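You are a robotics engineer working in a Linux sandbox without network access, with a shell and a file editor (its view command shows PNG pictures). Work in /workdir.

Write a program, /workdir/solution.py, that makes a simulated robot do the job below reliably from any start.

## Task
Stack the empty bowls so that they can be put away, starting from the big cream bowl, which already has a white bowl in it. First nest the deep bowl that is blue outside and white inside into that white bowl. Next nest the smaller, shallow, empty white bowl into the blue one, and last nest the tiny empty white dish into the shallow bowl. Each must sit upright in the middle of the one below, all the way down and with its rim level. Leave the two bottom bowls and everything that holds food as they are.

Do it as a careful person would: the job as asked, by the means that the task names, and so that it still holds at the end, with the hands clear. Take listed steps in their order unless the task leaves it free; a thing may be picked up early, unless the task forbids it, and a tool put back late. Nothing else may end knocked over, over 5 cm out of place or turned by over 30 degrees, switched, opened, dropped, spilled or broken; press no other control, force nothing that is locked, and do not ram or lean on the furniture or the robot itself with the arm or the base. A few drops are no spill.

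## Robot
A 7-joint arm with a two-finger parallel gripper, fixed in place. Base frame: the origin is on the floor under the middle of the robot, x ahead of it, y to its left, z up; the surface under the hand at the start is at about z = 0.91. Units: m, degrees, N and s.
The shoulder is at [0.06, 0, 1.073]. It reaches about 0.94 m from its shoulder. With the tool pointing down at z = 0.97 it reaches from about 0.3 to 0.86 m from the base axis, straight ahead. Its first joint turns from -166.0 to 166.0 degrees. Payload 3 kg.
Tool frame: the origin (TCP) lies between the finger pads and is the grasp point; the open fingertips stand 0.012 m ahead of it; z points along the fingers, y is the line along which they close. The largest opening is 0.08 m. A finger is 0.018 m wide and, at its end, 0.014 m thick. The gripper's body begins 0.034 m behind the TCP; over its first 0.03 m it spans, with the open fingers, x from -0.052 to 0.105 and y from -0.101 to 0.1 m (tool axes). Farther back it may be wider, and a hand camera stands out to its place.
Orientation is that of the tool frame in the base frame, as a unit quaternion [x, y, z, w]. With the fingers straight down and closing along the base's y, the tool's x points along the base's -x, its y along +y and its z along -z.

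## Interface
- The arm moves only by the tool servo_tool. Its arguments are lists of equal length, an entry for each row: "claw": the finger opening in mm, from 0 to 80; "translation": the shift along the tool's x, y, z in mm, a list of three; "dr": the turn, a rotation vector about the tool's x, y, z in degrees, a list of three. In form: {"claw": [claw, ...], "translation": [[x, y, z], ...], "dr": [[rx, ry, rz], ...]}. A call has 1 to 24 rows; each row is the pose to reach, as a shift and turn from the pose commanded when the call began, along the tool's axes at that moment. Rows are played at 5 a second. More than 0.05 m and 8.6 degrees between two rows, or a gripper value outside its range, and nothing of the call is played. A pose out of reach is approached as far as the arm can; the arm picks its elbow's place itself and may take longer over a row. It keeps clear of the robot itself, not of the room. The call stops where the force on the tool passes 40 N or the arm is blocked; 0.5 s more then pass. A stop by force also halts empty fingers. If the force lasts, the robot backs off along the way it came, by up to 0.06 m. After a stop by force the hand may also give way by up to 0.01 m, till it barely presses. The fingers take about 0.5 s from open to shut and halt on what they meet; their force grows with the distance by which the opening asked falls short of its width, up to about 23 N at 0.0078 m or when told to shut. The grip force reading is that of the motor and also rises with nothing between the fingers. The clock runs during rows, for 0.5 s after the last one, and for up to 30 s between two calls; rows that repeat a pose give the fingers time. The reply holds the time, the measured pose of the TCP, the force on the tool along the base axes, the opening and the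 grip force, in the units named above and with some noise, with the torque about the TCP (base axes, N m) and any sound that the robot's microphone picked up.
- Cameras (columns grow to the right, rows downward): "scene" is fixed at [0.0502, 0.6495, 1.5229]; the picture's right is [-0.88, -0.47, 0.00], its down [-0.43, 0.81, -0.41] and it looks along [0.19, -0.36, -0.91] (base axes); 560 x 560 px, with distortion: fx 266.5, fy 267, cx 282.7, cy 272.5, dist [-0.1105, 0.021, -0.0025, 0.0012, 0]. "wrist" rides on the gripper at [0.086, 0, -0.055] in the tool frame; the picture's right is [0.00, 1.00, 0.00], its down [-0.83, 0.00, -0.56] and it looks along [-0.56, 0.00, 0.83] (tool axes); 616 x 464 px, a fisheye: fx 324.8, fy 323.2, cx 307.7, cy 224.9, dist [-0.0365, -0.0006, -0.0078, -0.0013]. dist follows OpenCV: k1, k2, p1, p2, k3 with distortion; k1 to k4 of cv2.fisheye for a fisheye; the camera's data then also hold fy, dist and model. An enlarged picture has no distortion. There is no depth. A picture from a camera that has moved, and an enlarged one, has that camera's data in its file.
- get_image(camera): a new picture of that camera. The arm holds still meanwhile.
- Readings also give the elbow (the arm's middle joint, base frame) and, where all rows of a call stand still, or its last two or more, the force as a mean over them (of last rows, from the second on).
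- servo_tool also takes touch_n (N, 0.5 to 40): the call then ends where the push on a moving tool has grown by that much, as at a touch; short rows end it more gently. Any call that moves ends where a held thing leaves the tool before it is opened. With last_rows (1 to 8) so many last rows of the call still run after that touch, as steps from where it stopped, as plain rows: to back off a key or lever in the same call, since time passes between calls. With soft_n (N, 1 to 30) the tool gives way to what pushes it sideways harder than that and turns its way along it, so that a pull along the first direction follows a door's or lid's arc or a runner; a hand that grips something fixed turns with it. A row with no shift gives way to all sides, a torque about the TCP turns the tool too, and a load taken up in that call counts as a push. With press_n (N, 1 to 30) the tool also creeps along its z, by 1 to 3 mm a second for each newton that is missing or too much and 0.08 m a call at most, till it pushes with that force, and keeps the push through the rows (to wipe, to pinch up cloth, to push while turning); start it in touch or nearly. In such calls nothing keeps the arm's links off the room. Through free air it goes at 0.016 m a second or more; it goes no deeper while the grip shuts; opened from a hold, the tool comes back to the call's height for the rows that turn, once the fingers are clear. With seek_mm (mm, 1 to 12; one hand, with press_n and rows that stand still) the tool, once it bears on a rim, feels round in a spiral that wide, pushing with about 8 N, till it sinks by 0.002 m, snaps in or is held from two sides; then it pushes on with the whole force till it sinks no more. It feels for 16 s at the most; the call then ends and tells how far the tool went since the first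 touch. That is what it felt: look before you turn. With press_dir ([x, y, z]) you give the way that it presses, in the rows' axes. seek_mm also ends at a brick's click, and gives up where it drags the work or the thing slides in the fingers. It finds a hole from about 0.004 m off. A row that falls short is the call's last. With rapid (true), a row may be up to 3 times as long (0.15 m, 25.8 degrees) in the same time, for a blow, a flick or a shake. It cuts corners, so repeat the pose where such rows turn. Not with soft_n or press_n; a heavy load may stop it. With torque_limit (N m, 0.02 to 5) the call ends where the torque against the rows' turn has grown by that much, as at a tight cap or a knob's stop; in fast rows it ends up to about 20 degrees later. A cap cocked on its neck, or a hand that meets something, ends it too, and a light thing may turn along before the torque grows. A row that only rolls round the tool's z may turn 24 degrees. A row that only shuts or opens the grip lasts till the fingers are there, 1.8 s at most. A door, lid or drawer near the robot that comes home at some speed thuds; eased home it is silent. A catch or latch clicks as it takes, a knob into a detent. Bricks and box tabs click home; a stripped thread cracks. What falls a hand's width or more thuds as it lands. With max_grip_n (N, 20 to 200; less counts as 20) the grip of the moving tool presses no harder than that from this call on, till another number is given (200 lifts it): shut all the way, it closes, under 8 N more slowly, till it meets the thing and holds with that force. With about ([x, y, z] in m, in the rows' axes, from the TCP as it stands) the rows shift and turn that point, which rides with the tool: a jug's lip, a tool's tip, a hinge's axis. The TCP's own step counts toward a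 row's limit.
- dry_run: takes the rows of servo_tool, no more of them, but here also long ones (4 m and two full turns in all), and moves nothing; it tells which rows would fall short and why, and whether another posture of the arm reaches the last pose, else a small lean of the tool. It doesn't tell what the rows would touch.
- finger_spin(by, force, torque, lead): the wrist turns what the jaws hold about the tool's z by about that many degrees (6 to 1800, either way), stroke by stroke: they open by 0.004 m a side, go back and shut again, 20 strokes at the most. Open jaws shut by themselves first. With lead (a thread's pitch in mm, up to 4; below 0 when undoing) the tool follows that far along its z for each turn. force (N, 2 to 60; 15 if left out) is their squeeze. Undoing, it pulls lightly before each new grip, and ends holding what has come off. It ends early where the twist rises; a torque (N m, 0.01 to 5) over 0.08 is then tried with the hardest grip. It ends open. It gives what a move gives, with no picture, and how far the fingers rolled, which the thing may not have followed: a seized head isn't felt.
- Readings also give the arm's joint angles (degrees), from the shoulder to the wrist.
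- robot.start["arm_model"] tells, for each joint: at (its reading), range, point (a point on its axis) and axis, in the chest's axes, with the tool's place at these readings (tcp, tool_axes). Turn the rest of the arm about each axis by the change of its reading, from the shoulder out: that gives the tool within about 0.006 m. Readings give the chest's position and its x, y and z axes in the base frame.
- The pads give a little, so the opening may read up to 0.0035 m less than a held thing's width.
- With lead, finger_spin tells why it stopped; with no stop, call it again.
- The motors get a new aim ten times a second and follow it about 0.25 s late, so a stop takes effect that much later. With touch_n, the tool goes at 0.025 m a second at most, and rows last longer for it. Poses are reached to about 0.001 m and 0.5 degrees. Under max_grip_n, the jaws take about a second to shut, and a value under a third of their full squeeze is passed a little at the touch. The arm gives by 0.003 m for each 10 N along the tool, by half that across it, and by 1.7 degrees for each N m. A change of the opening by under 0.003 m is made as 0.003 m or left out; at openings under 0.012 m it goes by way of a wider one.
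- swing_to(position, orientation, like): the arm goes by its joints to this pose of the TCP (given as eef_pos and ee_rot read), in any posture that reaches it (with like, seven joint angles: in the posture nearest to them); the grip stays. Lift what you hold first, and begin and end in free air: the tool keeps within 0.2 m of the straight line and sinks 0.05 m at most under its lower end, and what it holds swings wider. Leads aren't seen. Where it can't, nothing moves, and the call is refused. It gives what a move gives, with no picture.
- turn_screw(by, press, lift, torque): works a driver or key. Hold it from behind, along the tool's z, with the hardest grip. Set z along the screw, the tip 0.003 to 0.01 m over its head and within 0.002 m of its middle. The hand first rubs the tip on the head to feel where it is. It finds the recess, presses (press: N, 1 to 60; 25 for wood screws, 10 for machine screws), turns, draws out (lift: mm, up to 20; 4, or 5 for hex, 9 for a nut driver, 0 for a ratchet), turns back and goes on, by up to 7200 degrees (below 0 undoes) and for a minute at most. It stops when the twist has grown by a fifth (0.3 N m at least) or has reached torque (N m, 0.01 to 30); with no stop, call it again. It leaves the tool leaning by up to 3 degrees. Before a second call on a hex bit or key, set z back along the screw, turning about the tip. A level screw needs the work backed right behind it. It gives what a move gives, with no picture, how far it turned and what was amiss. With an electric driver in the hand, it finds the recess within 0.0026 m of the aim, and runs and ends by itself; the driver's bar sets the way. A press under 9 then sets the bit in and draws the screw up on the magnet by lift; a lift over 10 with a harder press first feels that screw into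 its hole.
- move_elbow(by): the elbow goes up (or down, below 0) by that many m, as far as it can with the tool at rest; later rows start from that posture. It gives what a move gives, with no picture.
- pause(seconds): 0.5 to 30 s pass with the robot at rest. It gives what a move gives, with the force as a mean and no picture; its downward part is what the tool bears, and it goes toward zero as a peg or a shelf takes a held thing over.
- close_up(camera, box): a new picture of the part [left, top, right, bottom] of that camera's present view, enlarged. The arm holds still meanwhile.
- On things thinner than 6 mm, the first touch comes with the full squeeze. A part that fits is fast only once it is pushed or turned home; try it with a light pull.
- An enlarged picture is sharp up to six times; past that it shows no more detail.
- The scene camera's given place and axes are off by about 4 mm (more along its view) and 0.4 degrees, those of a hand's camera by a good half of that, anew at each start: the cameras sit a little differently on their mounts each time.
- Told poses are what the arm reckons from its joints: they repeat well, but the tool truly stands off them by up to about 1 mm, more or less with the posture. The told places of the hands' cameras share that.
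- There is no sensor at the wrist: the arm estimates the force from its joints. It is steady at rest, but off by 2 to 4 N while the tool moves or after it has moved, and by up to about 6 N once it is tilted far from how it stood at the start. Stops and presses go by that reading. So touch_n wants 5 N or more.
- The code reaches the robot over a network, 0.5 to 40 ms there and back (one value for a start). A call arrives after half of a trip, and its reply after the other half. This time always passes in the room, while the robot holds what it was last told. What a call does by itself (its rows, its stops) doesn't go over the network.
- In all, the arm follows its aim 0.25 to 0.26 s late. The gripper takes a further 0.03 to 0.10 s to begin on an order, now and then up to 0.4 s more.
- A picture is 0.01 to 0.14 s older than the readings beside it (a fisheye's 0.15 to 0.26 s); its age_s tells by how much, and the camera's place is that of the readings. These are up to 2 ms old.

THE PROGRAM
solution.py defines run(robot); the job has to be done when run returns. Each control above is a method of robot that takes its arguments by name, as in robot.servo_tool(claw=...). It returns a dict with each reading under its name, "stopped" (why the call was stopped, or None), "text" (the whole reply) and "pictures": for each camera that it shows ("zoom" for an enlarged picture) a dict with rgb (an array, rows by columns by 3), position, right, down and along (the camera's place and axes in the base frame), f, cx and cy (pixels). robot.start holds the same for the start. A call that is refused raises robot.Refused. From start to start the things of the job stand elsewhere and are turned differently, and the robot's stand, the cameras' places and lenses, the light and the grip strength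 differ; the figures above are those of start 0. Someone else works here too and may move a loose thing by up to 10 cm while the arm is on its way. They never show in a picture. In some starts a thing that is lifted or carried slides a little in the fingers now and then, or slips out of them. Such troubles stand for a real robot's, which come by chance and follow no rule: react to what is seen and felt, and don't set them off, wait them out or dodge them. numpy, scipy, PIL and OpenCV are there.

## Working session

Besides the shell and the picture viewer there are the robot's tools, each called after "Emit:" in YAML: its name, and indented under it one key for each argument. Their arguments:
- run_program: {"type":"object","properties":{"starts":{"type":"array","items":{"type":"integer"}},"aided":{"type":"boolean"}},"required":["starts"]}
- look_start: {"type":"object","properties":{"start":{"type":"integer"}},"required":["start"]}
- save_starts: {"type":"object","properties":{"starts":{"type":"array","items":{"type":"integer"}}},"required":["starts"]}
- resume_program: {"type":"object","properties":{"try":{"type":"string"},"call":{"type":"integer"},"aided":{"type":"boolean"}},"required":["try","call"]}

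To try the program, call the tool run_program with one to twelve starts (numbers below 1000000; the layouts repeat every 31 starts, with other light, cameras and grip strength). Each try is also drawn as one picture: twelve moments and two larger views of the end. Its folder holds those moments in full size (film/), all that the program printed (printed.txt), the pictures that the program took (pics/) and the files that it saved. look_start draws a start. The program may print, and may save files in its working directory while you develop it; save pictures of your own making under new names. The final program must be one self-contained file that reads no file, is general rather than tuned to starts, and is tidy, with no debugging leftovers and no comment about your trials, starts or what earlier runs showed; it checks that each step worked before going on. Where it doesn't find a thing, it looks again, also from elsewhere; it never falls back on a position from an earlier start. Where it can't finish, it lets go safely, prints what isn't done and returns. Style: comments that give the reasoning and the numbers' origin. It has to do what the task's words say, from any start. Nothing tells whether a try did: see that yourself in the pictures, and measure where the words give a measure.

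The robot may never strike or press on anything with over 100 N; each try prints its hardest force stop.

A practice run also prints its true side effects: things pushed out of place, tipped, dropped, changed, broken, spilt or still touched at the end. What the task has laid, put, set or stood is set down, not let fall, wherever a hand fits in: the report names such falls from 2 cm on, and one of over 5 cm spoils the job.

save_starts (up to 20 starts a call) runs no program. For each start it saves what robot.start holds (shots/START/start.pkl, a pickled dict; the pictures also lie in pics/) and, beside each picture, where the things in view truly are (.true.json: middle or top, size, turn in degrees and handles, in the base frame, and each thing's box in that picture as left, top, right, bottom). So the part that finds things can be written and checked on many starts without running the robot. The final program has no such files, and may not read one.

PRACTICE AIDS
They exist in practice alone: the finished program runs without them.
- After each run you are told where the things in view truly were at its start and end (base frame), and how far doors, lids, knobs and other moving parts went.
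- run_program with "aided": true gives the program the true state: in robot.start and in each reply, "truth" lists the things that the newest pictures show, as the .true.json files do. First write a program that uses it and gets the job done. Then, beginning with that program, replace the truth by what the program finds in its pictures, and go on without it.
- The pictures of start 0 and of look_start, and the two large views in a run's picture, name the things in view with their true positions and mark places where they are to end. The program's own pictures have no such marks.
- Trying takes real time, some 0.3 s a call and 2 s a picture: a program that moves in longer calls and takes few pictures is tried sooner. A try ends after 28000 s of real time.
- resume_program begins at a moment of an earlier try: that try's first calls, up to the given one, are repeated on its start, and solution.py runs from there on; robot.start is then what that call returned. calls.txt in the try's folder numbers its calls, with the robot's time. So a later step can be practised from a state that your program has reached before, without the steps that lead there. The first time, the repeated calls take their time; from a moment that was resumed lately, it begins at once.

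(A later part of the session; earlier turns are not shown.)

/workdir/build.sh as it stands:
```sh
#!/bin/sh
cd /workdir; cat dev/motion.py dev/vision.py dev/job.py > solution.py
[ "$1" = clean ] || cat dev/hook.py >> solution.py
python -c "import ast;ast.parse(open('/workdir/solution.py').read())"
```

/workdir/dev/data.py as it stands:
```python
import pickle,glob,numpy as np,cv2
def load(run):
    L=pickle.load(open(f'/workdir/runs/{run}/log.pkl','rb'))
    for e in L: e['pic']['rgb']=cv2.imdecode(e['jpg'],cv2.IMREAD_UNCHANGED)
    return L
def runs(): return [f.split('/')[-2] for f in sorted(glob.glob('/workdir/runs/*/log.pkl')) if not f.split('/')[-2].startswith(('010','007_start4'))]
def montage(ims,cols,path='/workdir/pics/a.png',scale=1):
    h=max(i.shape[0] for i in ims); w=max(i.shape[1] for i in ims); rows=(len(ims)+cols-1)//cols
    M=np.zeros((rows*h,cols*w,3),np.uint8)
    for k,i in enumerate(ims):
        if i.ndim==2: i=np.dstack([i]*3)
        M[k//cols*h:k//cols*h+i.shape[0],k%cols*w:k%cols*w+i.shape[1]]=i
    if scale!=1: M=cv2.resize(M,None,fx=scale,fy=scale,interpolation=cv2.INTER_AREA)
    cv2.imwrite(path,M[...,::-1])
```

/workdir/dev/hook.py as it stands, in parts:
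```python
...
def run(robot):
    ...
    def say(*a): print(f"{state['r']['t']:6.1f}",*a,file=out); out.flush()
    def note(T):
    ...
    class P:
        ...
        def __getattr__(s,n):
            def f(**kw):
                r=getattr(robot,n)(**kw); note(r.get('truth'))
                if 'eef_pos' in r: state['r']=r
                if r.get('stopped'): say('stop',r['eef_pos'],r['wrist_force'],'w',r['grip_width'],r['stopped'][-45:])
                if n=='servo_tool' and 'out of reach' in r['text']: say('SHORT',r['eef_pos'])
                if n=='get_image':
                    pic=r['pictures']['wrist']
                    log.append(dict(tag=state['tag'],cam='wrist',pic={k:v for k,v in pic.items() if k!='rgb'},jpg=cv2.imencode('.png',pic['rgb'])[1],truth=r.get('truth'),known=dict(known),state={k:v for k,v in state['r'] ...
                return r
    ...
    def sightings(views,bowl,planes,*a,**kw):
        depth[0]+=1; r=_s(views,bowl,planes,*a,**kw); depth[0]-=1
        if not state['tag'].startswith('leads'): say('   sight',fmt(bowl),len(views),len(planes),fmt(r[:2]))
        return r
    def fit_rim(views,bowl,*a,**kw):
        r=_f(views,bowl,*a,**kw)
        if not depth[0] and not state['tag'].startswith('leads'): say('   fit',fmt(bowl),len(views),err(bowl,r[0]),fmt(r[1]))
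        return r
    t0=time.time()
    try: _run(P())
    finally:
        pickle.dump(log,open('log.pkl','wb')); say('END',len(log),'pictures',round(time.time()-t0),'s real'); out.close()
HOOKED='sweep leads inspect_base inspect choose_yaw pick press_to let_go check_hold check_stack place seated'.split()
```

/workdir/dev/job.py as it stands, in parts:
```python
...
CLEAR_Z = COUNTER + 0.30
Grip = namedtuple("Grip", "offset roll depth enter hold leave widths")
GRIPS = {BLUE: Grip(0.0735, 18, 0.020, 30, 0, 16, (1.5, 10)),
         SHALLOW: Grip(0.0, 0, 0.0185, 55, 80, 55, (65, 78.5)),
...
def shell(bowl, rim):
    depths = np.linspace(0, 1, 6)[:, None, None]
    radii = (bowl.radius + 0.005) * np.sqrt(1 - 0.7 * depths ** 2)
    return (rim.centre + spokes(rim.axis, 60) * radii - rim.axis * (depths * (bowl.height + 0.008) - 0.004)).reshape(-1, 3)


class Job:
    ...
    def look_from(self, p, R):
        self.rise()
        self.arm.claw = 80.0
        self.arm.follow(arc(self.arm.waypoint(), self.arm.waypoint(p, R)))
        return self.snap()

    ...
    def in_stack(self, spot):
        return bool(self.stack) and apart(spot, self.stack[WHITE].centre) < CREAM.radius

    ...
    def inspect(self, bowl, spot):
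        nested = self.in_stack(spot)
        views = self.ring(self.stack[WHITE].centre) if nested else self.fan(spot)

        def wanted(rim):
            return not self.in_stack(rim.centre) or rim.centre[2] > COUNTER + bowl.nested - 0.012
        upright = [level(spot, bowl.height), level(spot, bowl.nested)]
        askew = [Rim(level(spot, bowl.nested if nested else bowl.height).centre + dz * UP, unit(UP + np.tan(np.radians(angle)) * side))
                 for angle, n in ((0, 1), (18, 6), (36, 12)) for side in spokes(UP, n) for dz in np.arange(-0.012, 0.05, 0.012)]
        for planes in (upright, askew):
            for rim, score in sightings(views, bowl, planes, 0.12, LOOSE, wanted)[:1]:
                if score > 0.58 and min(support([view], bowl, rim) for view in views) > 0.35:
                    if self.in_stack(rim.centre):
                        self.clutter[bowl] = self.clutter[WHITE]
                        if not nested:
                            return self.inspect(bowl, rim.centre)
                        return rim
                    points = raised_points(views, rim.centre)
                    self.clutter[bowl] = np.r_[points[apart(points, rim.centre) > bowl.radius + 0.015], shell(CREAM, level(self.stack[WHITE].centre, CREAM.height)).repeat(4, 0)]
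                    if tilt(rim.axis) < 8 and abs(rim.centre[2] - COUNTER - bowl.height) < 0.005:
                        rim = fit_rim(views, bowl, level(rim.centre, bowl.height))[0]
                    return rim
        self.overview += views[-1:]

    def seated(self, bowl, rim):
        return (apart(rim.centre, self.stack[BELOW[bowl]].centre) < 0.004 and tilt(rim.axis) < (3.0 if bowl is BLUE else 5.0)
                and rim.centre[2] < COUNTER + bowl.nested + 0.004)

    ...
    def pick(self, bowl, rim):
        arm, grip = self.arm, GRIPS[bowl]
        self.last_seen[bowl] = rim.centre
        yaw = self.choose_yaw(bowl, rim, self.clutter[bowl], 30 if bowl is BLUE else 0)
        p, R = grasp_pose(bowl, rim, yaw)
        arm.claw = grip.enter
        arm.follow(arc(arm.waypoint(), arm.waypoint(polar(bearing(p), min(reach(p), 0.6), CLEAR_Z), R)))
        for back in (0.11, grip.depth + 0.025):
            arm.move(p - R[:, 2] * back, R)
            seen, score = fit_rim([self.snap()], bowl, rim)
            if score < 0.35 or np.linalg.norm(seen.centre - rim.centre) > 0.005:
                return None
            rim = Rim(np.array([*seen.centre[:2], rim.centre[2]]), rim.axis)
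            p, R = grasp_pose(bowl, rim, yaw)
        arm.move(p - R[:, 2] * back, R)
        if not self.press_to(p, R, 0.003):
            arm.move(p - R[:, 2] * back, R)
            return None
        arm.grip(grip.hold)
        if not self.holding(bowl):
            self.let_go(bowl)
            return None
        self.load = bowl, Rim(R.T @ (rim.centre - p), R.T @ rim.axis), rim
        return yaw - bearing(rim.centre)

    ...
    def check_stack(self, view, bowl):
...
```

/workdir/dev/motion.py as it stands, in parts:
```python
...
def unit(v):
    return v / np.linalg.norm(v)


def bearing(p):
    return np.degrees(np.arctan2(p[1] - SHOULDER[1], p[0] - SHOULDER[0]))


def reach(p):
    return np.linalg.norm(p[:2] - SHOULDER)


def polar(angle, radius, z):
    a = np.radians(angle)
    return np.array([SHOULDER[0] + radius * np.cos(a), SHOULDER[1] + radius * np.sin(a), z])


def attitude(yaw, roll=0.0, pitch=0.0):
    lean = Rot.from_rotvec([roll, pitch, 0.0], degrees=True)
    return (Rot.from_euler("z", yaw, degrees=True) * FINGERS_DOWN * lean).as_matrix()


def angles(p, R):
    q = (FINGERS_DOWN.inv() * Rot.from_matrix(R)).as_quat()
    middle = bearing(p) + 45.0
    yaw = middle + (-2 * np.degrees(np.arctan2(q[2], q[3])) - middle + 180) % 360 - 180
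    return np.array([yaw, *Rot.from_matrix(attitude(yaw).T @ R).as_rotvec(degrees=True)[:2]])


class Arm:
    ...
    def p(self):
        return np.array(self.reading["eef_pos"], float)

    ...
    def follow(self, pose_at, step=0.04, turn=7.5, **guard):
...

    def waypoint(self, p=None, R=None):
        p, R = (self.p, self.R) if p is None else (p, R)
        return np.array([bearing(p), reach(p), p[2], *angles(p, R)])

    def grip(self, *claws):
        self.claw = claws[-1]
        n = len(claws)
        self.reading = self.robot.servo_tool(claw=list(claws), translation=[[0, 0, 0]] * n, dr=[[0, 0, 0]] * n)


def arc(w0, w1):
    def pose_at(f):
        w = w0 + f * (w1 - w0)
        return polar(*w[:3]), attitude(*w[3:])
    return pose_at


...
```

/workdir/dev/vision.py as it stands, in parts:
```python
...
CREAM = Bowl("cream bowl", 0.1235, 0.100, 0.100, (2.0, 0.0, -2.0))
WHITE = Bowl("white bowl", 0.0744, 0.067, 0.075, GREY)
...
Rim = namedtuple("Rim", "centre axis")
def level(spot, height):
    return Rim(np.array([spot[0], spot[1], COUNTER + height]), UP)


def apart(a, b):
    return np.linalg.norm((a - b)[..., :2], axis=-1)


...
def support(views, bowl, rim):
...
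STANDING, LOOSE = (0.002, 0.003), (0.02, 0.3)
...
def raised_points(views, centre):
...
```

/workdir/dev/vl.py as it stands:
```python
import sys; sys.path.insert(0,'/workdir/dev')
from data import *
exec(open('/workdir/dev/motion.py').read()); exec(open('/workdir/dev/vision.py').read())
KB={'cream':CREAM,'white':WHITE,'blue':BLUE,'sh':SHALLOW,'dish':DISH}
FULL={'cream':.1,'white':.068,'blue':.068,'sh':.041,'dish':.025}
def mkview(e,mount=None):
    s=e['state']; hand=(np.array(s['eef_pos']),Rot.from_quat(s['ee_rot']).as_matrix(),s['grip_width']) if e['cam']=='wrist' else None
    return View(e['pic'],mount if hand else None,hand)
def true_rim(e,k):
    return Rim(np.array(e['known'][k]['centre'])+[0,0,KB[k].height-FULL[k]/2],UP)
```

```bash
cd /workdir && cat > /tmp/v2.py <<'E'
exec(open('/workdir/dev/vl.py').read())
L=load('013_start8')
for i,e in enumerate(L): print(i,e['tag'],e['state']['eef_pos'],e['state']['joint angles'],e['state']['elbow'])
montage([L[i]['pic']['rgb'] for i in (1,16,18,19,20,21)],3,scale=.8)
E
python /tmp/v2.py; tail -5 runs/013_start8/calls.txt | cut -c1-300; grep -c dry_run runs/013_start8/calls.txt
```

```text
0 sweep [0.1073, 0.547, 1.3202] [74.5, 12.1, 13.1, 64.0, -2.6, 114.1, 1.4] [0.0811, 0.1449, 1.3649]
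1 sweep [0.3749, 0.4499, 1.3205] [54.3, 11.7, 1.0, 64.2, -0.4, 113.8, 0.2] [0.1429, 0.118, 1.366]
2 sweep [0.5587, 0.2331, 1.3197] [38.4, 12.8, -16.9, 63.4, 3.6, 114.4, -2.2] [0.19, 0.0719, 1.364]
3 sweep [0.608, -0.0485, 1.3216] [17.4, 13.6, -28.4, 63.1, 5.8, 114.7, -3.9] [0.2102, 0.0061, 1.3631]
4 sweep [0.511, -0.315, 1.3205] [-0.9, 16.1, -44.6, 62.7, 10.2, 115.4, -6.8] [0.203, -0.0599, 1.36]
5 inspect_base_white [0.4955, 0.1157, 1.2202] [33.9, -13.7, -17.2, 109.3, -2.1, 93.7, 11.8] [0.0749, -0.0189, 1.399]
6 inspect_base_white [0.4432, 0.0402, 1.2206] [29.9, -26.2, -18.8, 120.0, -6.9, 94.8, 7.4] [0.013, -0.0579, 1.3911]
7 inspect_base_white [0.5104, -0.0227, 1.2214] [27.5, -14.7, -25.9, 109.1, -6.7, 94.2, -2.9] [0.069, -0.036, 1.397]
8 inspect_base_white [0.4647, 0.077, 1.2091] [22.1, -27.2, -8.9, 125.5, -4.4, 81.3, 68.7] [-0.0019, -0.0391, 1.3911]
9 inspect_base_white [0.4721, 0.0088, 1.2098] [43.5, -32.8, -32.4, 124.5, -16.9, 84.3, -48.6] [0.0089, -0.1099, 1.3761]
10 inspect_base_white [0.5288, 0.0492, 1.2098] [77.4, -34.1, -54.8, 114.3, -27.3, 87.4, -156.7] [0.0959, -0.149, 1.361]
11 inspect_base_white [0.5289, 0.0488, 1.1002] [77.5, -34.5, -61.8, 128.2, -31.6, 72.6, -154.8] [0.0991, -0.1589, 1.3559]
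12 inspect_blue [0.3114, 0.502, 1.2222] [89.7, 8.4, -29.6, 85.1, 5.1, 97.4, 3.5] [0.1011, 0.117, 1.3751]
13 inspect_blue [0.3358, 0.4145, 1.2203] [87.3, -5.4, -29.4, 100.2, -2.0, 94.3, 2.0] [0.102, 0.04, 1.394]
14 inspect_blue [0.4278, 0.4249, 1.2216] [79.5, 9.4, -33.3, 84.4, 3.2, 98.0, -10.0] [0.126, 0.109, 1.374]
15 pick_blue [0.2737, 0.4387, 1.0733] [92.6, -16.6, -23.8, 137.8, -27.9, 49.9, -20.5] [0.0941, -0.016, 1.397]
16 pick_blue [0.2922, 0.4446, 1.0127] [90.6, -8.8, -25.5, 140.3, -28.4, 39.0, -20.3] [0.0951, 0.025, 1.3971]
17 place_blue [0.4381, 0.0983, 1.0951] [59.8, -40.4, -33.7, 147.7, -41.8, 68.7, 1.5] [0.0229, -0.1551, 1.358]
18 place_blue [0.4381, 0.0983, 1.0951] [59.8, -40.4, -33.7, 147.7, -41.8, 68.7, 1.5] [0.0229, -0.1551, 1.358]
19 inspect_blue [0.4672, 0.0819, 1.2094] [42.4, -28.8, -24.5, 124.1, -11.4, 83.1, 75.7] [0.0189, -0.0841, 1.3862]
20 inspect_blue [0.475, 0.0132, 1.2102] [66.0, -43.1, -45.5, 123.0, -29.1, 90.0, -36.9] [0.0431, -0.183, 1.343]
21 inspect_blue [0.5304, 0.0544, 1.2098] [99.7, -57.0, -58.5, 111.4, -46.9, 101.8, -141.1] [0.1701, -0.2261, 1.2809]
22 inspect_sh [0.4589, 0.4318, 1.2331] [162.7, -19.6, -102.4, 85.8, -18.6, 91.0, 19.2] [0.201, 0.041, 1.3649]
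23 inspect_sh [0.4593, 0.3405, 1.2332] [120.4, -19.6, -68.2, 100.3, -17.7, 88.6, 13.7] [0.165, -0.028, 1.3809]
24 inspect_sh [0.551, 0.3265, 1.2341] [149.1, -20.4, -101.6, 85.5, -19.9, 91.1, 6.2] [0.2091, 0.0049, 1.3639]
102 128.7 s dry_run
103 128.7 s dry_run
104 128.7 s dry_run
105 128.7 s dry_run
106 128.7 s dry_run
35
```

View /workdir/pics/a.png

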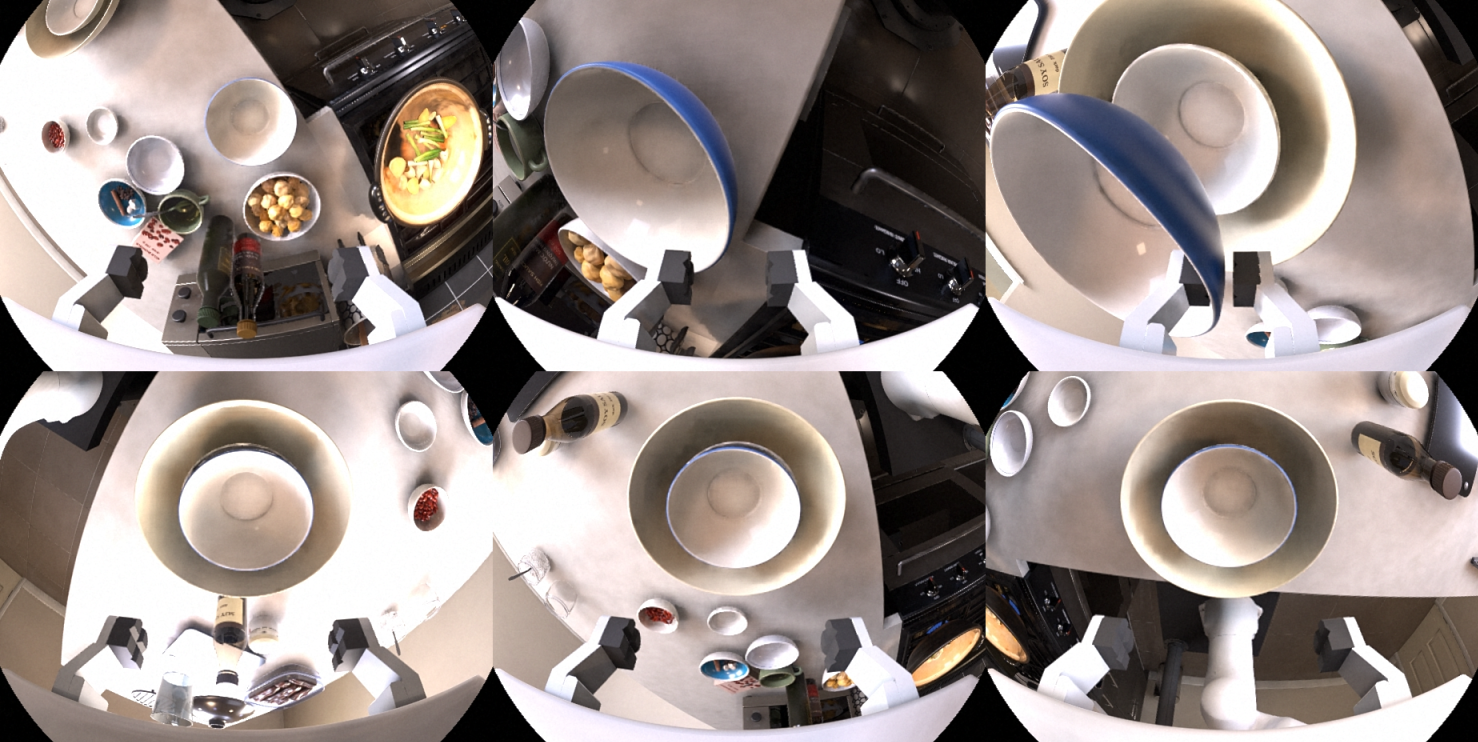

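```bash
cd /workdir
python - <<'E'
s=open('dev/motion.py').read()
s=s.replace('''    def waypoint(self''','''    def swing(self, p, R):
        upright = [bearing(p), 200 * (reach(p) - 0.52), 0, 100, 0, 90, bearing(p) - angles(p, R)[0]]
        try:
            self.reading = self.robot.swing_to(position=p.tolist(), orientation=Rot.from_matrix(R).as_quat().tolist(), like=upright)
        except self.robot.Refused:
            self.follow(arc(self.waypoint(), self.waypoint(p, R)))

    def waypoint(self''')
open('dev/motion.py','w').write(s)
s=open('dev/job.py').read()
s=s.replace('''        self.arm.claw = 80.0
        self.arm.follow(arc(self.arm.waypoint(), self.arm.waypoint(p, R)))
''','''        if self.arm.claw < 80:
            self.arm.grip(80)
        self.arm.swing(p, R)
''')
s=s.replace('''        arm.claw = grip.enter
        arm.follow(arc(arm.waypoint(), arm.waypoint(polar(bearing(p), min(reach(p), 0.6), CLEAR_Z), R)))
''','''        arm.swing(polar(bearing(p), min(reach(p), 0.6), CLEAR_Z), R)
        arm.claw = grip.enter
''')
s=s.replace("(1.5, 10)","(1.5, 14)")
open('dev/job.py','w').write(s)
s=open('dev/hook.py').read()
s=s.replace("r=getattr(robot,n)(**kw); note(r.get('truth'))","""t1=time.time()
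                try: r=getattr(robot,n)(**kw)
                except robot.Refused as e: say('REFUSED',n,str(e)[:200]); raise
                note(r.get('truth'))
                if n=='swing_to': say('   swing',r['joint angles'],(1000*np.subtract(r['eef_pos'],kw['position'])).round(1),round(time.time()-t1,1))""")
open('dev/hook.py','w').write(s)
E
./build.sh
```

```text
(no output)
```

Emit:
run_program:
  starts: [8]
  aided: true

```text
start 8: the program ran to its end; ended at 212 s after 146 calls; force stops 0; side effects: none; picture: runs/014_start8/film.png
truly, at the start (base frame, m): cereal bowl middle [0.374, 0.467, 0.944], turned -177.0 degrees; rice bowl top [0.49, 0.05, 0.926], turned -90.0 degrees; small white bowl middle [0.573, 0.432, 0.931], turned -90.0 degrees; rice bowl top [0.374, 0.467, 0.918], turned -177.0 degrees; sauce dish middle [0.62, 0.296, 0.923], turned -68.0 degrees; white bowl top [0.573, 0.432, 0.916], turned -90.0 degrees; peeled chestnut middle [0.396, 0.604, 0.963], turned 156.0 degrees; spring onion piece middle [0.103, 0.637, 0.954], turned -23.0 degrees; peeled chestnut middle [0.403, 0.627, 0.973], turned 91.0 degrees; peeled chestnut middle [0.416, 0.589, 0.952], turned 172.0 degrees; peeled chestnut middle [0.374, 0.614, 0.944], turned 96.0 degrees; spring onion piece middle [0.092, 0.648, 0.955], turned -17.0 degrees; peeled chestnut middle [0.433, 0.609, 0.966], turned -95.0 degrees; lid middle [0.566, 0.63, 1.163], turned -87.0 degrees; peeled chestnut middle [0.399, 0.655, 0.973], turned 37.0 degrees; peeled chestnut middle [0.383, 0.652, 0.959], turned 155.0 degrees
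truly, at the end (base frame, m): cereal bowl middle [0.492, 0.048, 0.977], turned 133.0 degrees; rice bowl top [0.49, 0.05, 0.926], turned -90.0 degrees; small white bowl middle [0.492, 0.048, 0.971], turned -127.0 degrees; rice bowl top [0.492, 0.048, 0.951], turned 133.0 degrees; sauce dish middle [0.492, 0.046, 0.969], turned -92.0 degrees; white bowl top [0.492, 0.048, 0.957], turned -127.0 degrees; lid middle [0.6, -0.138, 1.093], turned -90.0 degrees; serving bowl middle [0.49, 0.05, 0.96], turned -90.0 degrees; cereal bowl middle [0.49, 0.05, 0.952], turned -90.0 degrees; soy sauce bottle middle [0.6, -0.138, 1.004], turned -90.0 degrees; dial middle [0.7, -0.17, 0.958], turned to 0.0 degrees (shut 0.0, open 355.0); goji berry dish middle [0.74, 0.225, 0.928], turned -90.0 degrees; kitchen timer middle [0.7, -0.17, 0.927], turned -80.0 degrees
truly, parts that move: dial turns from 0 (shut) to 355 (open) degrees: 0 at the start, 0 to 0 on the way, 0 at the end; kitchen scale tare button slides from 0 (shut) to 2 (open) mm: -0 at the start, -0 to -0 on the way, -0 at the end
Done: all three bowls are nested.
```

```bash
cd /workdir && grep -E "swing|REFUSED|pick|END|MOVED|inspect" $(ls -d runs/*_start8 | tail -1)/notes.txt | cut -c1-190
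```

```text
   5.2    swing [83.8, 12.3, 1.6, 63.4, -0.6, 114.3, 0.1] [-0.3  0.3  0.4] 1.4
   7.1    swing [57.3, 12.3, -2.8, 63.3, 0.4, 114.5, -0.5] [-0.7  0.3 -0.2] 1.2
   9.4    swing [28.8, 11.9, -4.8, 64.0, 1.2, 114.0, -0.7] [-0.7 -0.1 -0.2] 1.4
  11.7    swing [-4.3, 12.0, -1.0, 63.9, 0.3, 113.9, -0.3] [ 0.2 -0.9 -0.2] 0.9
  13.3    swing [-30.6, 12.4, -5.5, 63.4, 1.2, 114.5, -0.7] [-0.4 -0.  -0.2] 0.9
  15.0    swing [13.8, -13.3, 0.4, 109.5, 1.5, 93.4, 8.2] [-0.3 -0.3  0.5] 1.5
  18.1    swing [-8.7, -25.0, 11.5, 119.9, 4.2, 94.6, -4.8] [ 0.5  0.  -0.3] 0.8
  19.4    swing [-3.2, -12.9, 0.7, 109.1, -1.1, 93.9, -8.6] [ 0.5 -0.3  0.3] 0.6
  20.5    swing [-12.9, -28.3, 18.7, 124.9, 8.7, 82.2, 56.6] [-0.3  0.1 -0.2] 1.1
  22.9    swing [11.4, -26.6, -8.1, 124.8, -3.7, 81.9, -61.1] [ 0.1 -0.   0. ] 1.8
  26.4    swing [14.3, -16.2, -7.2, 115.6, -2.2, 80.6, -178.3] [ 0.5 -0.   0. ] 1.7
  31.8 #12 inspect_base white [0.496, 0.046, 0.985] -> Rim([0.491, 0.05, 0.985],0.0) [0.4908, 0.0499, 0.985] tilt 0.0 err [0.8, -0.2, 0.0] true tilt 0 mount [3.7 1.4 3.9] [ 0.11  0.13 -0.01]
  35.9    swing [59.1, 7.6, 4.3, 85.0, 0.7, 97.2, 7.2] [-0.3  0.2  0.3] 2.3
  41.0    swing [54.5, -4.7, 1.6, 100.1, 0.2, 94.4, -0.2] [ 0.3 -0.3  0.4] 0.7
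  42.2    swing [50.4, 7.7, -1.0, 85.0, -1.0, 97.2, -6.9] [ 0.8 -0.5 -0. ] 0.6
  43.6 #15 inspect blue [0.372, 0.468, 0.978] -> Rim([0.374, 0.468, 0.976],0.0) [0.374, 0.4681, 0.9765] tilt 0.0 err [0.1, 1.1, -1.5] true tilt 0
  43.6    swing [61.8, -22.5, -2.5, 126.7, -5.9, 58.5, -74.7] [-0.2  0.2  0.6] 1.1
  56.8 #17 pick blue Rim([0.374, 0.468, 0.976],0.0) -> 79.95 w 10.5 tcp [0.325, 0.4169, 0.9692]
  79.1    swing [14.6, -15.9, -6.9, 115.3, -2.0, 80.4, -178.3] [0.4 0.1 0.4] 1.6
  82.4    swing [11.7, -26.4, -7.9, 124.8, -3.7, 81.3, -61.5] [ 0.4 -0.1 -0.2] 1.7
  85.9    swing [-12.0, -27.7, 18.5, 124.5, 8.6, 82.1, 56.8] [ 0.7  0.2 -0.3] 1.6
  89.4 #22 inspect blue [0.491, 0.05, 1.011] -> Rim([0.493, 0.049, 1.011],0.4) [0.4932, 0.0487, 1.0111] tilt 0.4 err [0.3, -0.5, 0.1] true tilt 0
  89.4    swing [45.9, 6.5, 1.4, 86.2, -0.1, 88.3, 6.9] [0.1 0.7 0.3] 1.5
  92.6    swing [41.8, -5.8, -1.3, 101.1, -0.1, 85.6, 0.2] [ 0.3 -0.2  0.4] 0.7
  93.9    swing [37.6, 6.5, -4.3, 86.3, 0.4, 88.4, -7.1] [-0.1  0.2  0.1] 0.7
  95.1 #25 inspect sh [0.568, 0.432, 0.952] -> Rim([0.574, 0.431, 0.95],0.1) [0.5736, 0.4312, 0.9498] tilt 0.1 err [0.6, -0.8, -0.2] true tilt 0
  95.1    swing [39.8, 7.3, 0.3, 88.8, -0.1, 84.0, -29.9] [0.2 0.4 0. ] 0.7
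  99.4 MOVED sh [0.573, 0.432, 0.931] [0.493, 0.397, 0.931] 0 tcp [0.5736, 0.4315, 1.0536]
 100.9 #27 pick sh Rim([0.574, 0.431, 0.95],0.1) -> None w 54.6 tcp [0.5742, 0.433, 0.9871]
 105.7    swing [42.0, 6.3, 5.3, 86.4, -0.7, 88.0, 7.2] [0.  0.  0.6] 1.5
 107.2    swing [37.6, -6.0, 2.2, 101.3, 0.2, 85.2, -0.4] [-0.2 -0.4  0.2] 1.1
 108.4    swing [33.8, 6.3, -0.6, 86.4, -0.1, 88.0, -7.0] [0.2 0.3 0.3] 1.5
 109.7 #30 inspect sh [0.574, 0.431, 0.95] -> Rim([0.494, 0.396, 0.949],0.0) [0.4937, 0.3965, 0.9495] tilt 0.0 err [0.7, -0.5, -0.5] true tilt 0
 109.7    swing [38.5, 4.8, 4.0, 92.0, -0.1, 83.2, 0.1] [ 0.7 -0.7  0.1] 2.0
 126.6 #32 pick sh Rim([0.494, 0.396, 0.949],0.0) -> -0.04 w 72.8 tcp [0.4948, 0.3977, 0.9437]
 148.7    swing [-12.9, -28.1, 19.3, 124.6, 9.0, 82.0, 56.4] [-0.   0.6  0.5] 1.1
 150.7    swing [11.2, -26.3, -7.4, 124.6, -3.4, 81.6, -61.6] [-0.   0.2  0. ] 1.7
 154.2    swing [14.9, -15.9, -7.1, 115.3, -2.2, 80.6, -178.5] [-0.2  0.4  0.4] 1.8
 157.7 #36 inspect sh [0.493, 0.049, 0.99] -> Rim([0.493, 0.049, 0.989],1.2) [0.493, 0.0489, 0.9894] tilt 1.2 err [0.8, 0.5, -0.6] true tilt 0
 157.7    swing [33.7, 9.0, 0.7, 83.0, 0.8, 93.8, 6.5] [ 0.2 -0.2 -0.3] 2.9
 163.5    swing [29.7, -3.5, -2.0, 98.6, 0.1, 90.8, -0.2] [-0.1 -0.5  0.1] 0.7
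 164.8    swing [25.5, 9.2, -5.1, 82.8, 0.3, 94.1, -7.5] [ 0.3 -0.3  0.7] 0.7
 166.0 #39 inspect dish [0.618, 0.294, 0.939] -> Rim([0.621, 0.295, 0.934],0.0) [0.6206, 0.2948, 0.9339] tilt 0.0 err [0.6, -1.2, -0.1] true tilt 0
 166.0    swing [28.9, 7.3, -1.2, 88.8, 0.1, 84.0, -10.0] [-0.2  0.2  0. ] 0.5
 181.2 #41 pick dish Rim([0.621, 0.295, 0.934],0.0) -> 9.92 w 37.3 tcp [0.6211, 0.2955, 0.936]
 202.9    swing [-12.8, -28.1, 19.1, 124.7, 8.9, 82.0, 56.4] [-0.2 -0.1  0.6] 1.1
 205.1    swing [11.2, -26.4, -7.4, 124.7, -3.3, 81.5, -61.6] [-0.2  0.4  0.1] 1.9
 208.6    swing [14.7, -15.9, -6.9, 115.3, -2.2, 80.4, -178.4] [ 0.6  0.  -0.3] 1.7
 212.1 #45 inspect dish [0.493, 0.049, 0.98] -> Rim([0.492, 0.047, 0.979],1.2) [0.4924, 0.0468, 0.9793] tilt 1.2 err [0.6, 0.6, -0.7] true tilt 0
 212.1 END 45 pictures 204 s real
```

```bash
cd /workdir && cat > /tmp/v2.py <<'E'
exec(open('/workdir/dev/vl.py').read())
for run in runs():
    for e in load(run):
        if e['tag'] in('blue_grip','blue_lift') or e['tag']=='place_blue':
            s=e['state']; p=np.array(s['eef_pos']); R=Rot.from_quat(s['ee_rot']).as_matrix(); k=e['known']['blue']
            print(run,e['tag'],s['grip_width'],s['gripper_force'],((np.array(k['centre'])-p)@attitude(angles(p,R)[0])*1000).round(1),k['tilt'],round(angles(p,R)[0]-k['yaw'])%360,angles(p,R)[1:].round(1))
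E
python /tmp/v2.py | grep -v lift
```

```text
007_start1 blue_grip 0.0039 36.0 [  2.2 -70.5  27. ] 1 157 [18.   0.1]
007_start2 blue_grip 0.0046 23.0 [ -1.1 -69.6  26.8] 0 346 [17.9  0.2]
007_start8 blue_grip 0.0043 35.0 [  1.4 -70.5  25.2] 1 255 [18.2  0. ]
012_start22 blue_grip 0.0048 45.3 [  0.2 -70.4  26.1] 0 250 [17.7  0.2]
012_start26 blue_grip 0.0046 31.5 [  0.2 -70.7  26.7] 1 172 [18.3  0.1]
012_start3 blue_grip 0.004 36.2 [  2.2 -70.   27. ] 1 98 [18.1  0.1]
012_start4 blue_grip 0.0034 25.8 [  2.7 -70.7  25.7] 1 179 [18.   0.4]
012_start5 blue_grip 0.0043 30.4 [  0.8 -69.9  27. ] 0 216 [17.9 -0.1]
012_start6 blue_grip 0.0044 44.5 [  1.9 -70.4  27.2] 1 255 [18.1  0.1]
012_start6 blue_grip 0.0031 43.7 [  1.3 -71.3  25.8] 1 260 [18.3 -0.2]
013_start0 place_blue 0.0032 23.0 [  0.1 -69.4  27.5] 0 240 [17.8 -0. ]
013_start0 place_blue 0.0032 23.0 [  0.1 -69.4  27.5] 0 240 [17.8 -0. ]
013_start8 place_blue 0.0091 34.7 [ -1.  -73.   23.1] 1 280 [17.9  0.1]
013_start8 place_blue 0.0091 34.7 [ -1.  -73.   23.1] 1 280 [17.9  0.1]
014_start8 place_blue 0.0105 35.4 [  1.4 -73.2  23.3] 1 314 [17.8  0.2]
014_start8 place_blue 0.0105 35.4 [  1.4 -73.2  23.3] 1 314 [17.8  0.2]
```

```bash
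cd /workdir && python - <<'E'
s=open('dev/job.py').read()
i=s.index("        upright = [level(spot, bowl.height)"); j=s.index("    def seated")
s=s[:i]+'''        upright = level(spot, bowl.nested if nested else bowl.height)
        askew = [Rim(upright.centre + dz * UP, unit(UP + np.tan(np.radians(angle)) * side))
                 for angle, n in ((0, 1), (18, 6), (36, 12)) for side in spokes(UP, n) for dz in np.arange(-0.012, 0.05, 0.012)]
        for planes, doubt in (([upright], LOOSE if nested else STANDING), (askew, LOOSE)):
            for rim, score in sightings(views, bowl, planes, 0.12, doubt, wanted)[:1]:
                if score > 0.5 and min(support([view], bowl, rim) for view in views) > 0.33:
                    if self.in_stack(rim.centre):
                        self.clutter[bowl] = self.clutter[WHITE]
                        return rim if nested else self.inspect(bowl, rim.centre)
                    points = raised_points(views, rim.centre)
                    self.clutter[bowl] = np.r_[points[apart(points, rim.centre) > bowl.radius + 0.015], shell(CREAM, level(self.stack[WHITE].centre, CREAM.height)).repeat(4, 0)]
                    return level(rim.centre, bowl.height) if doubt is STANDING else rim
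        self.overview += views[-1:]

'''+s[j:]
s=s.replace("Grip(0.0735, 18, 0.020,","Grip(0.0735, 18, 0.019,")
open('dev/job.py','w').write(s)
s=open('dev/hook.py').read()
s=s.replace("""                if n=='swing_to': say('   swing',r['joint angles'],(1000*np.subtract(r['eef_pos'],kw['position'])).round(1),round(time.time()-t1,1))
""","")
s=s.replace("        pickle.dump(log,","        say('FINAL',*[(k,(1000*(np.array(known[k]['centre'])-known[b]['centre'])).round().tolist(),known[k]['tilt']) for k,b in(('blue','white'),('sh','blue'),('dish','sh')) if k in known and b in known])\n        pickle.dump(log,")
open('dev/hook.py','w').write(s)
E
./build.sh
cat > rep.sh <<'E'
#!/bin/sh
# short report of a batch: rep.sh 015
cd /workdir
for d in runs/$1_start*; do echo "== $d $(grep END $d/notes.txt | cut -c1-50)"; grep -E "MOVED|REFUSED|SHORT|left the tool|pick .*None|inspect.*> None|check_hold  -> True|check_stack.*None|FINAL" $d/notes.txt | cut -c1-170; echo "   widths: $(grep -E ' pick ' $d/notes.txt | grep -v None | sed -E 's/.*pick ([a-z]+).* w ([0-9.]+).*/\1 \2/' | tr '\n' ' ') sweeps $(grep -c sweep $d/notes.txt)"; done
E
chmod +x rep.sh
```

```text
(no output)
```

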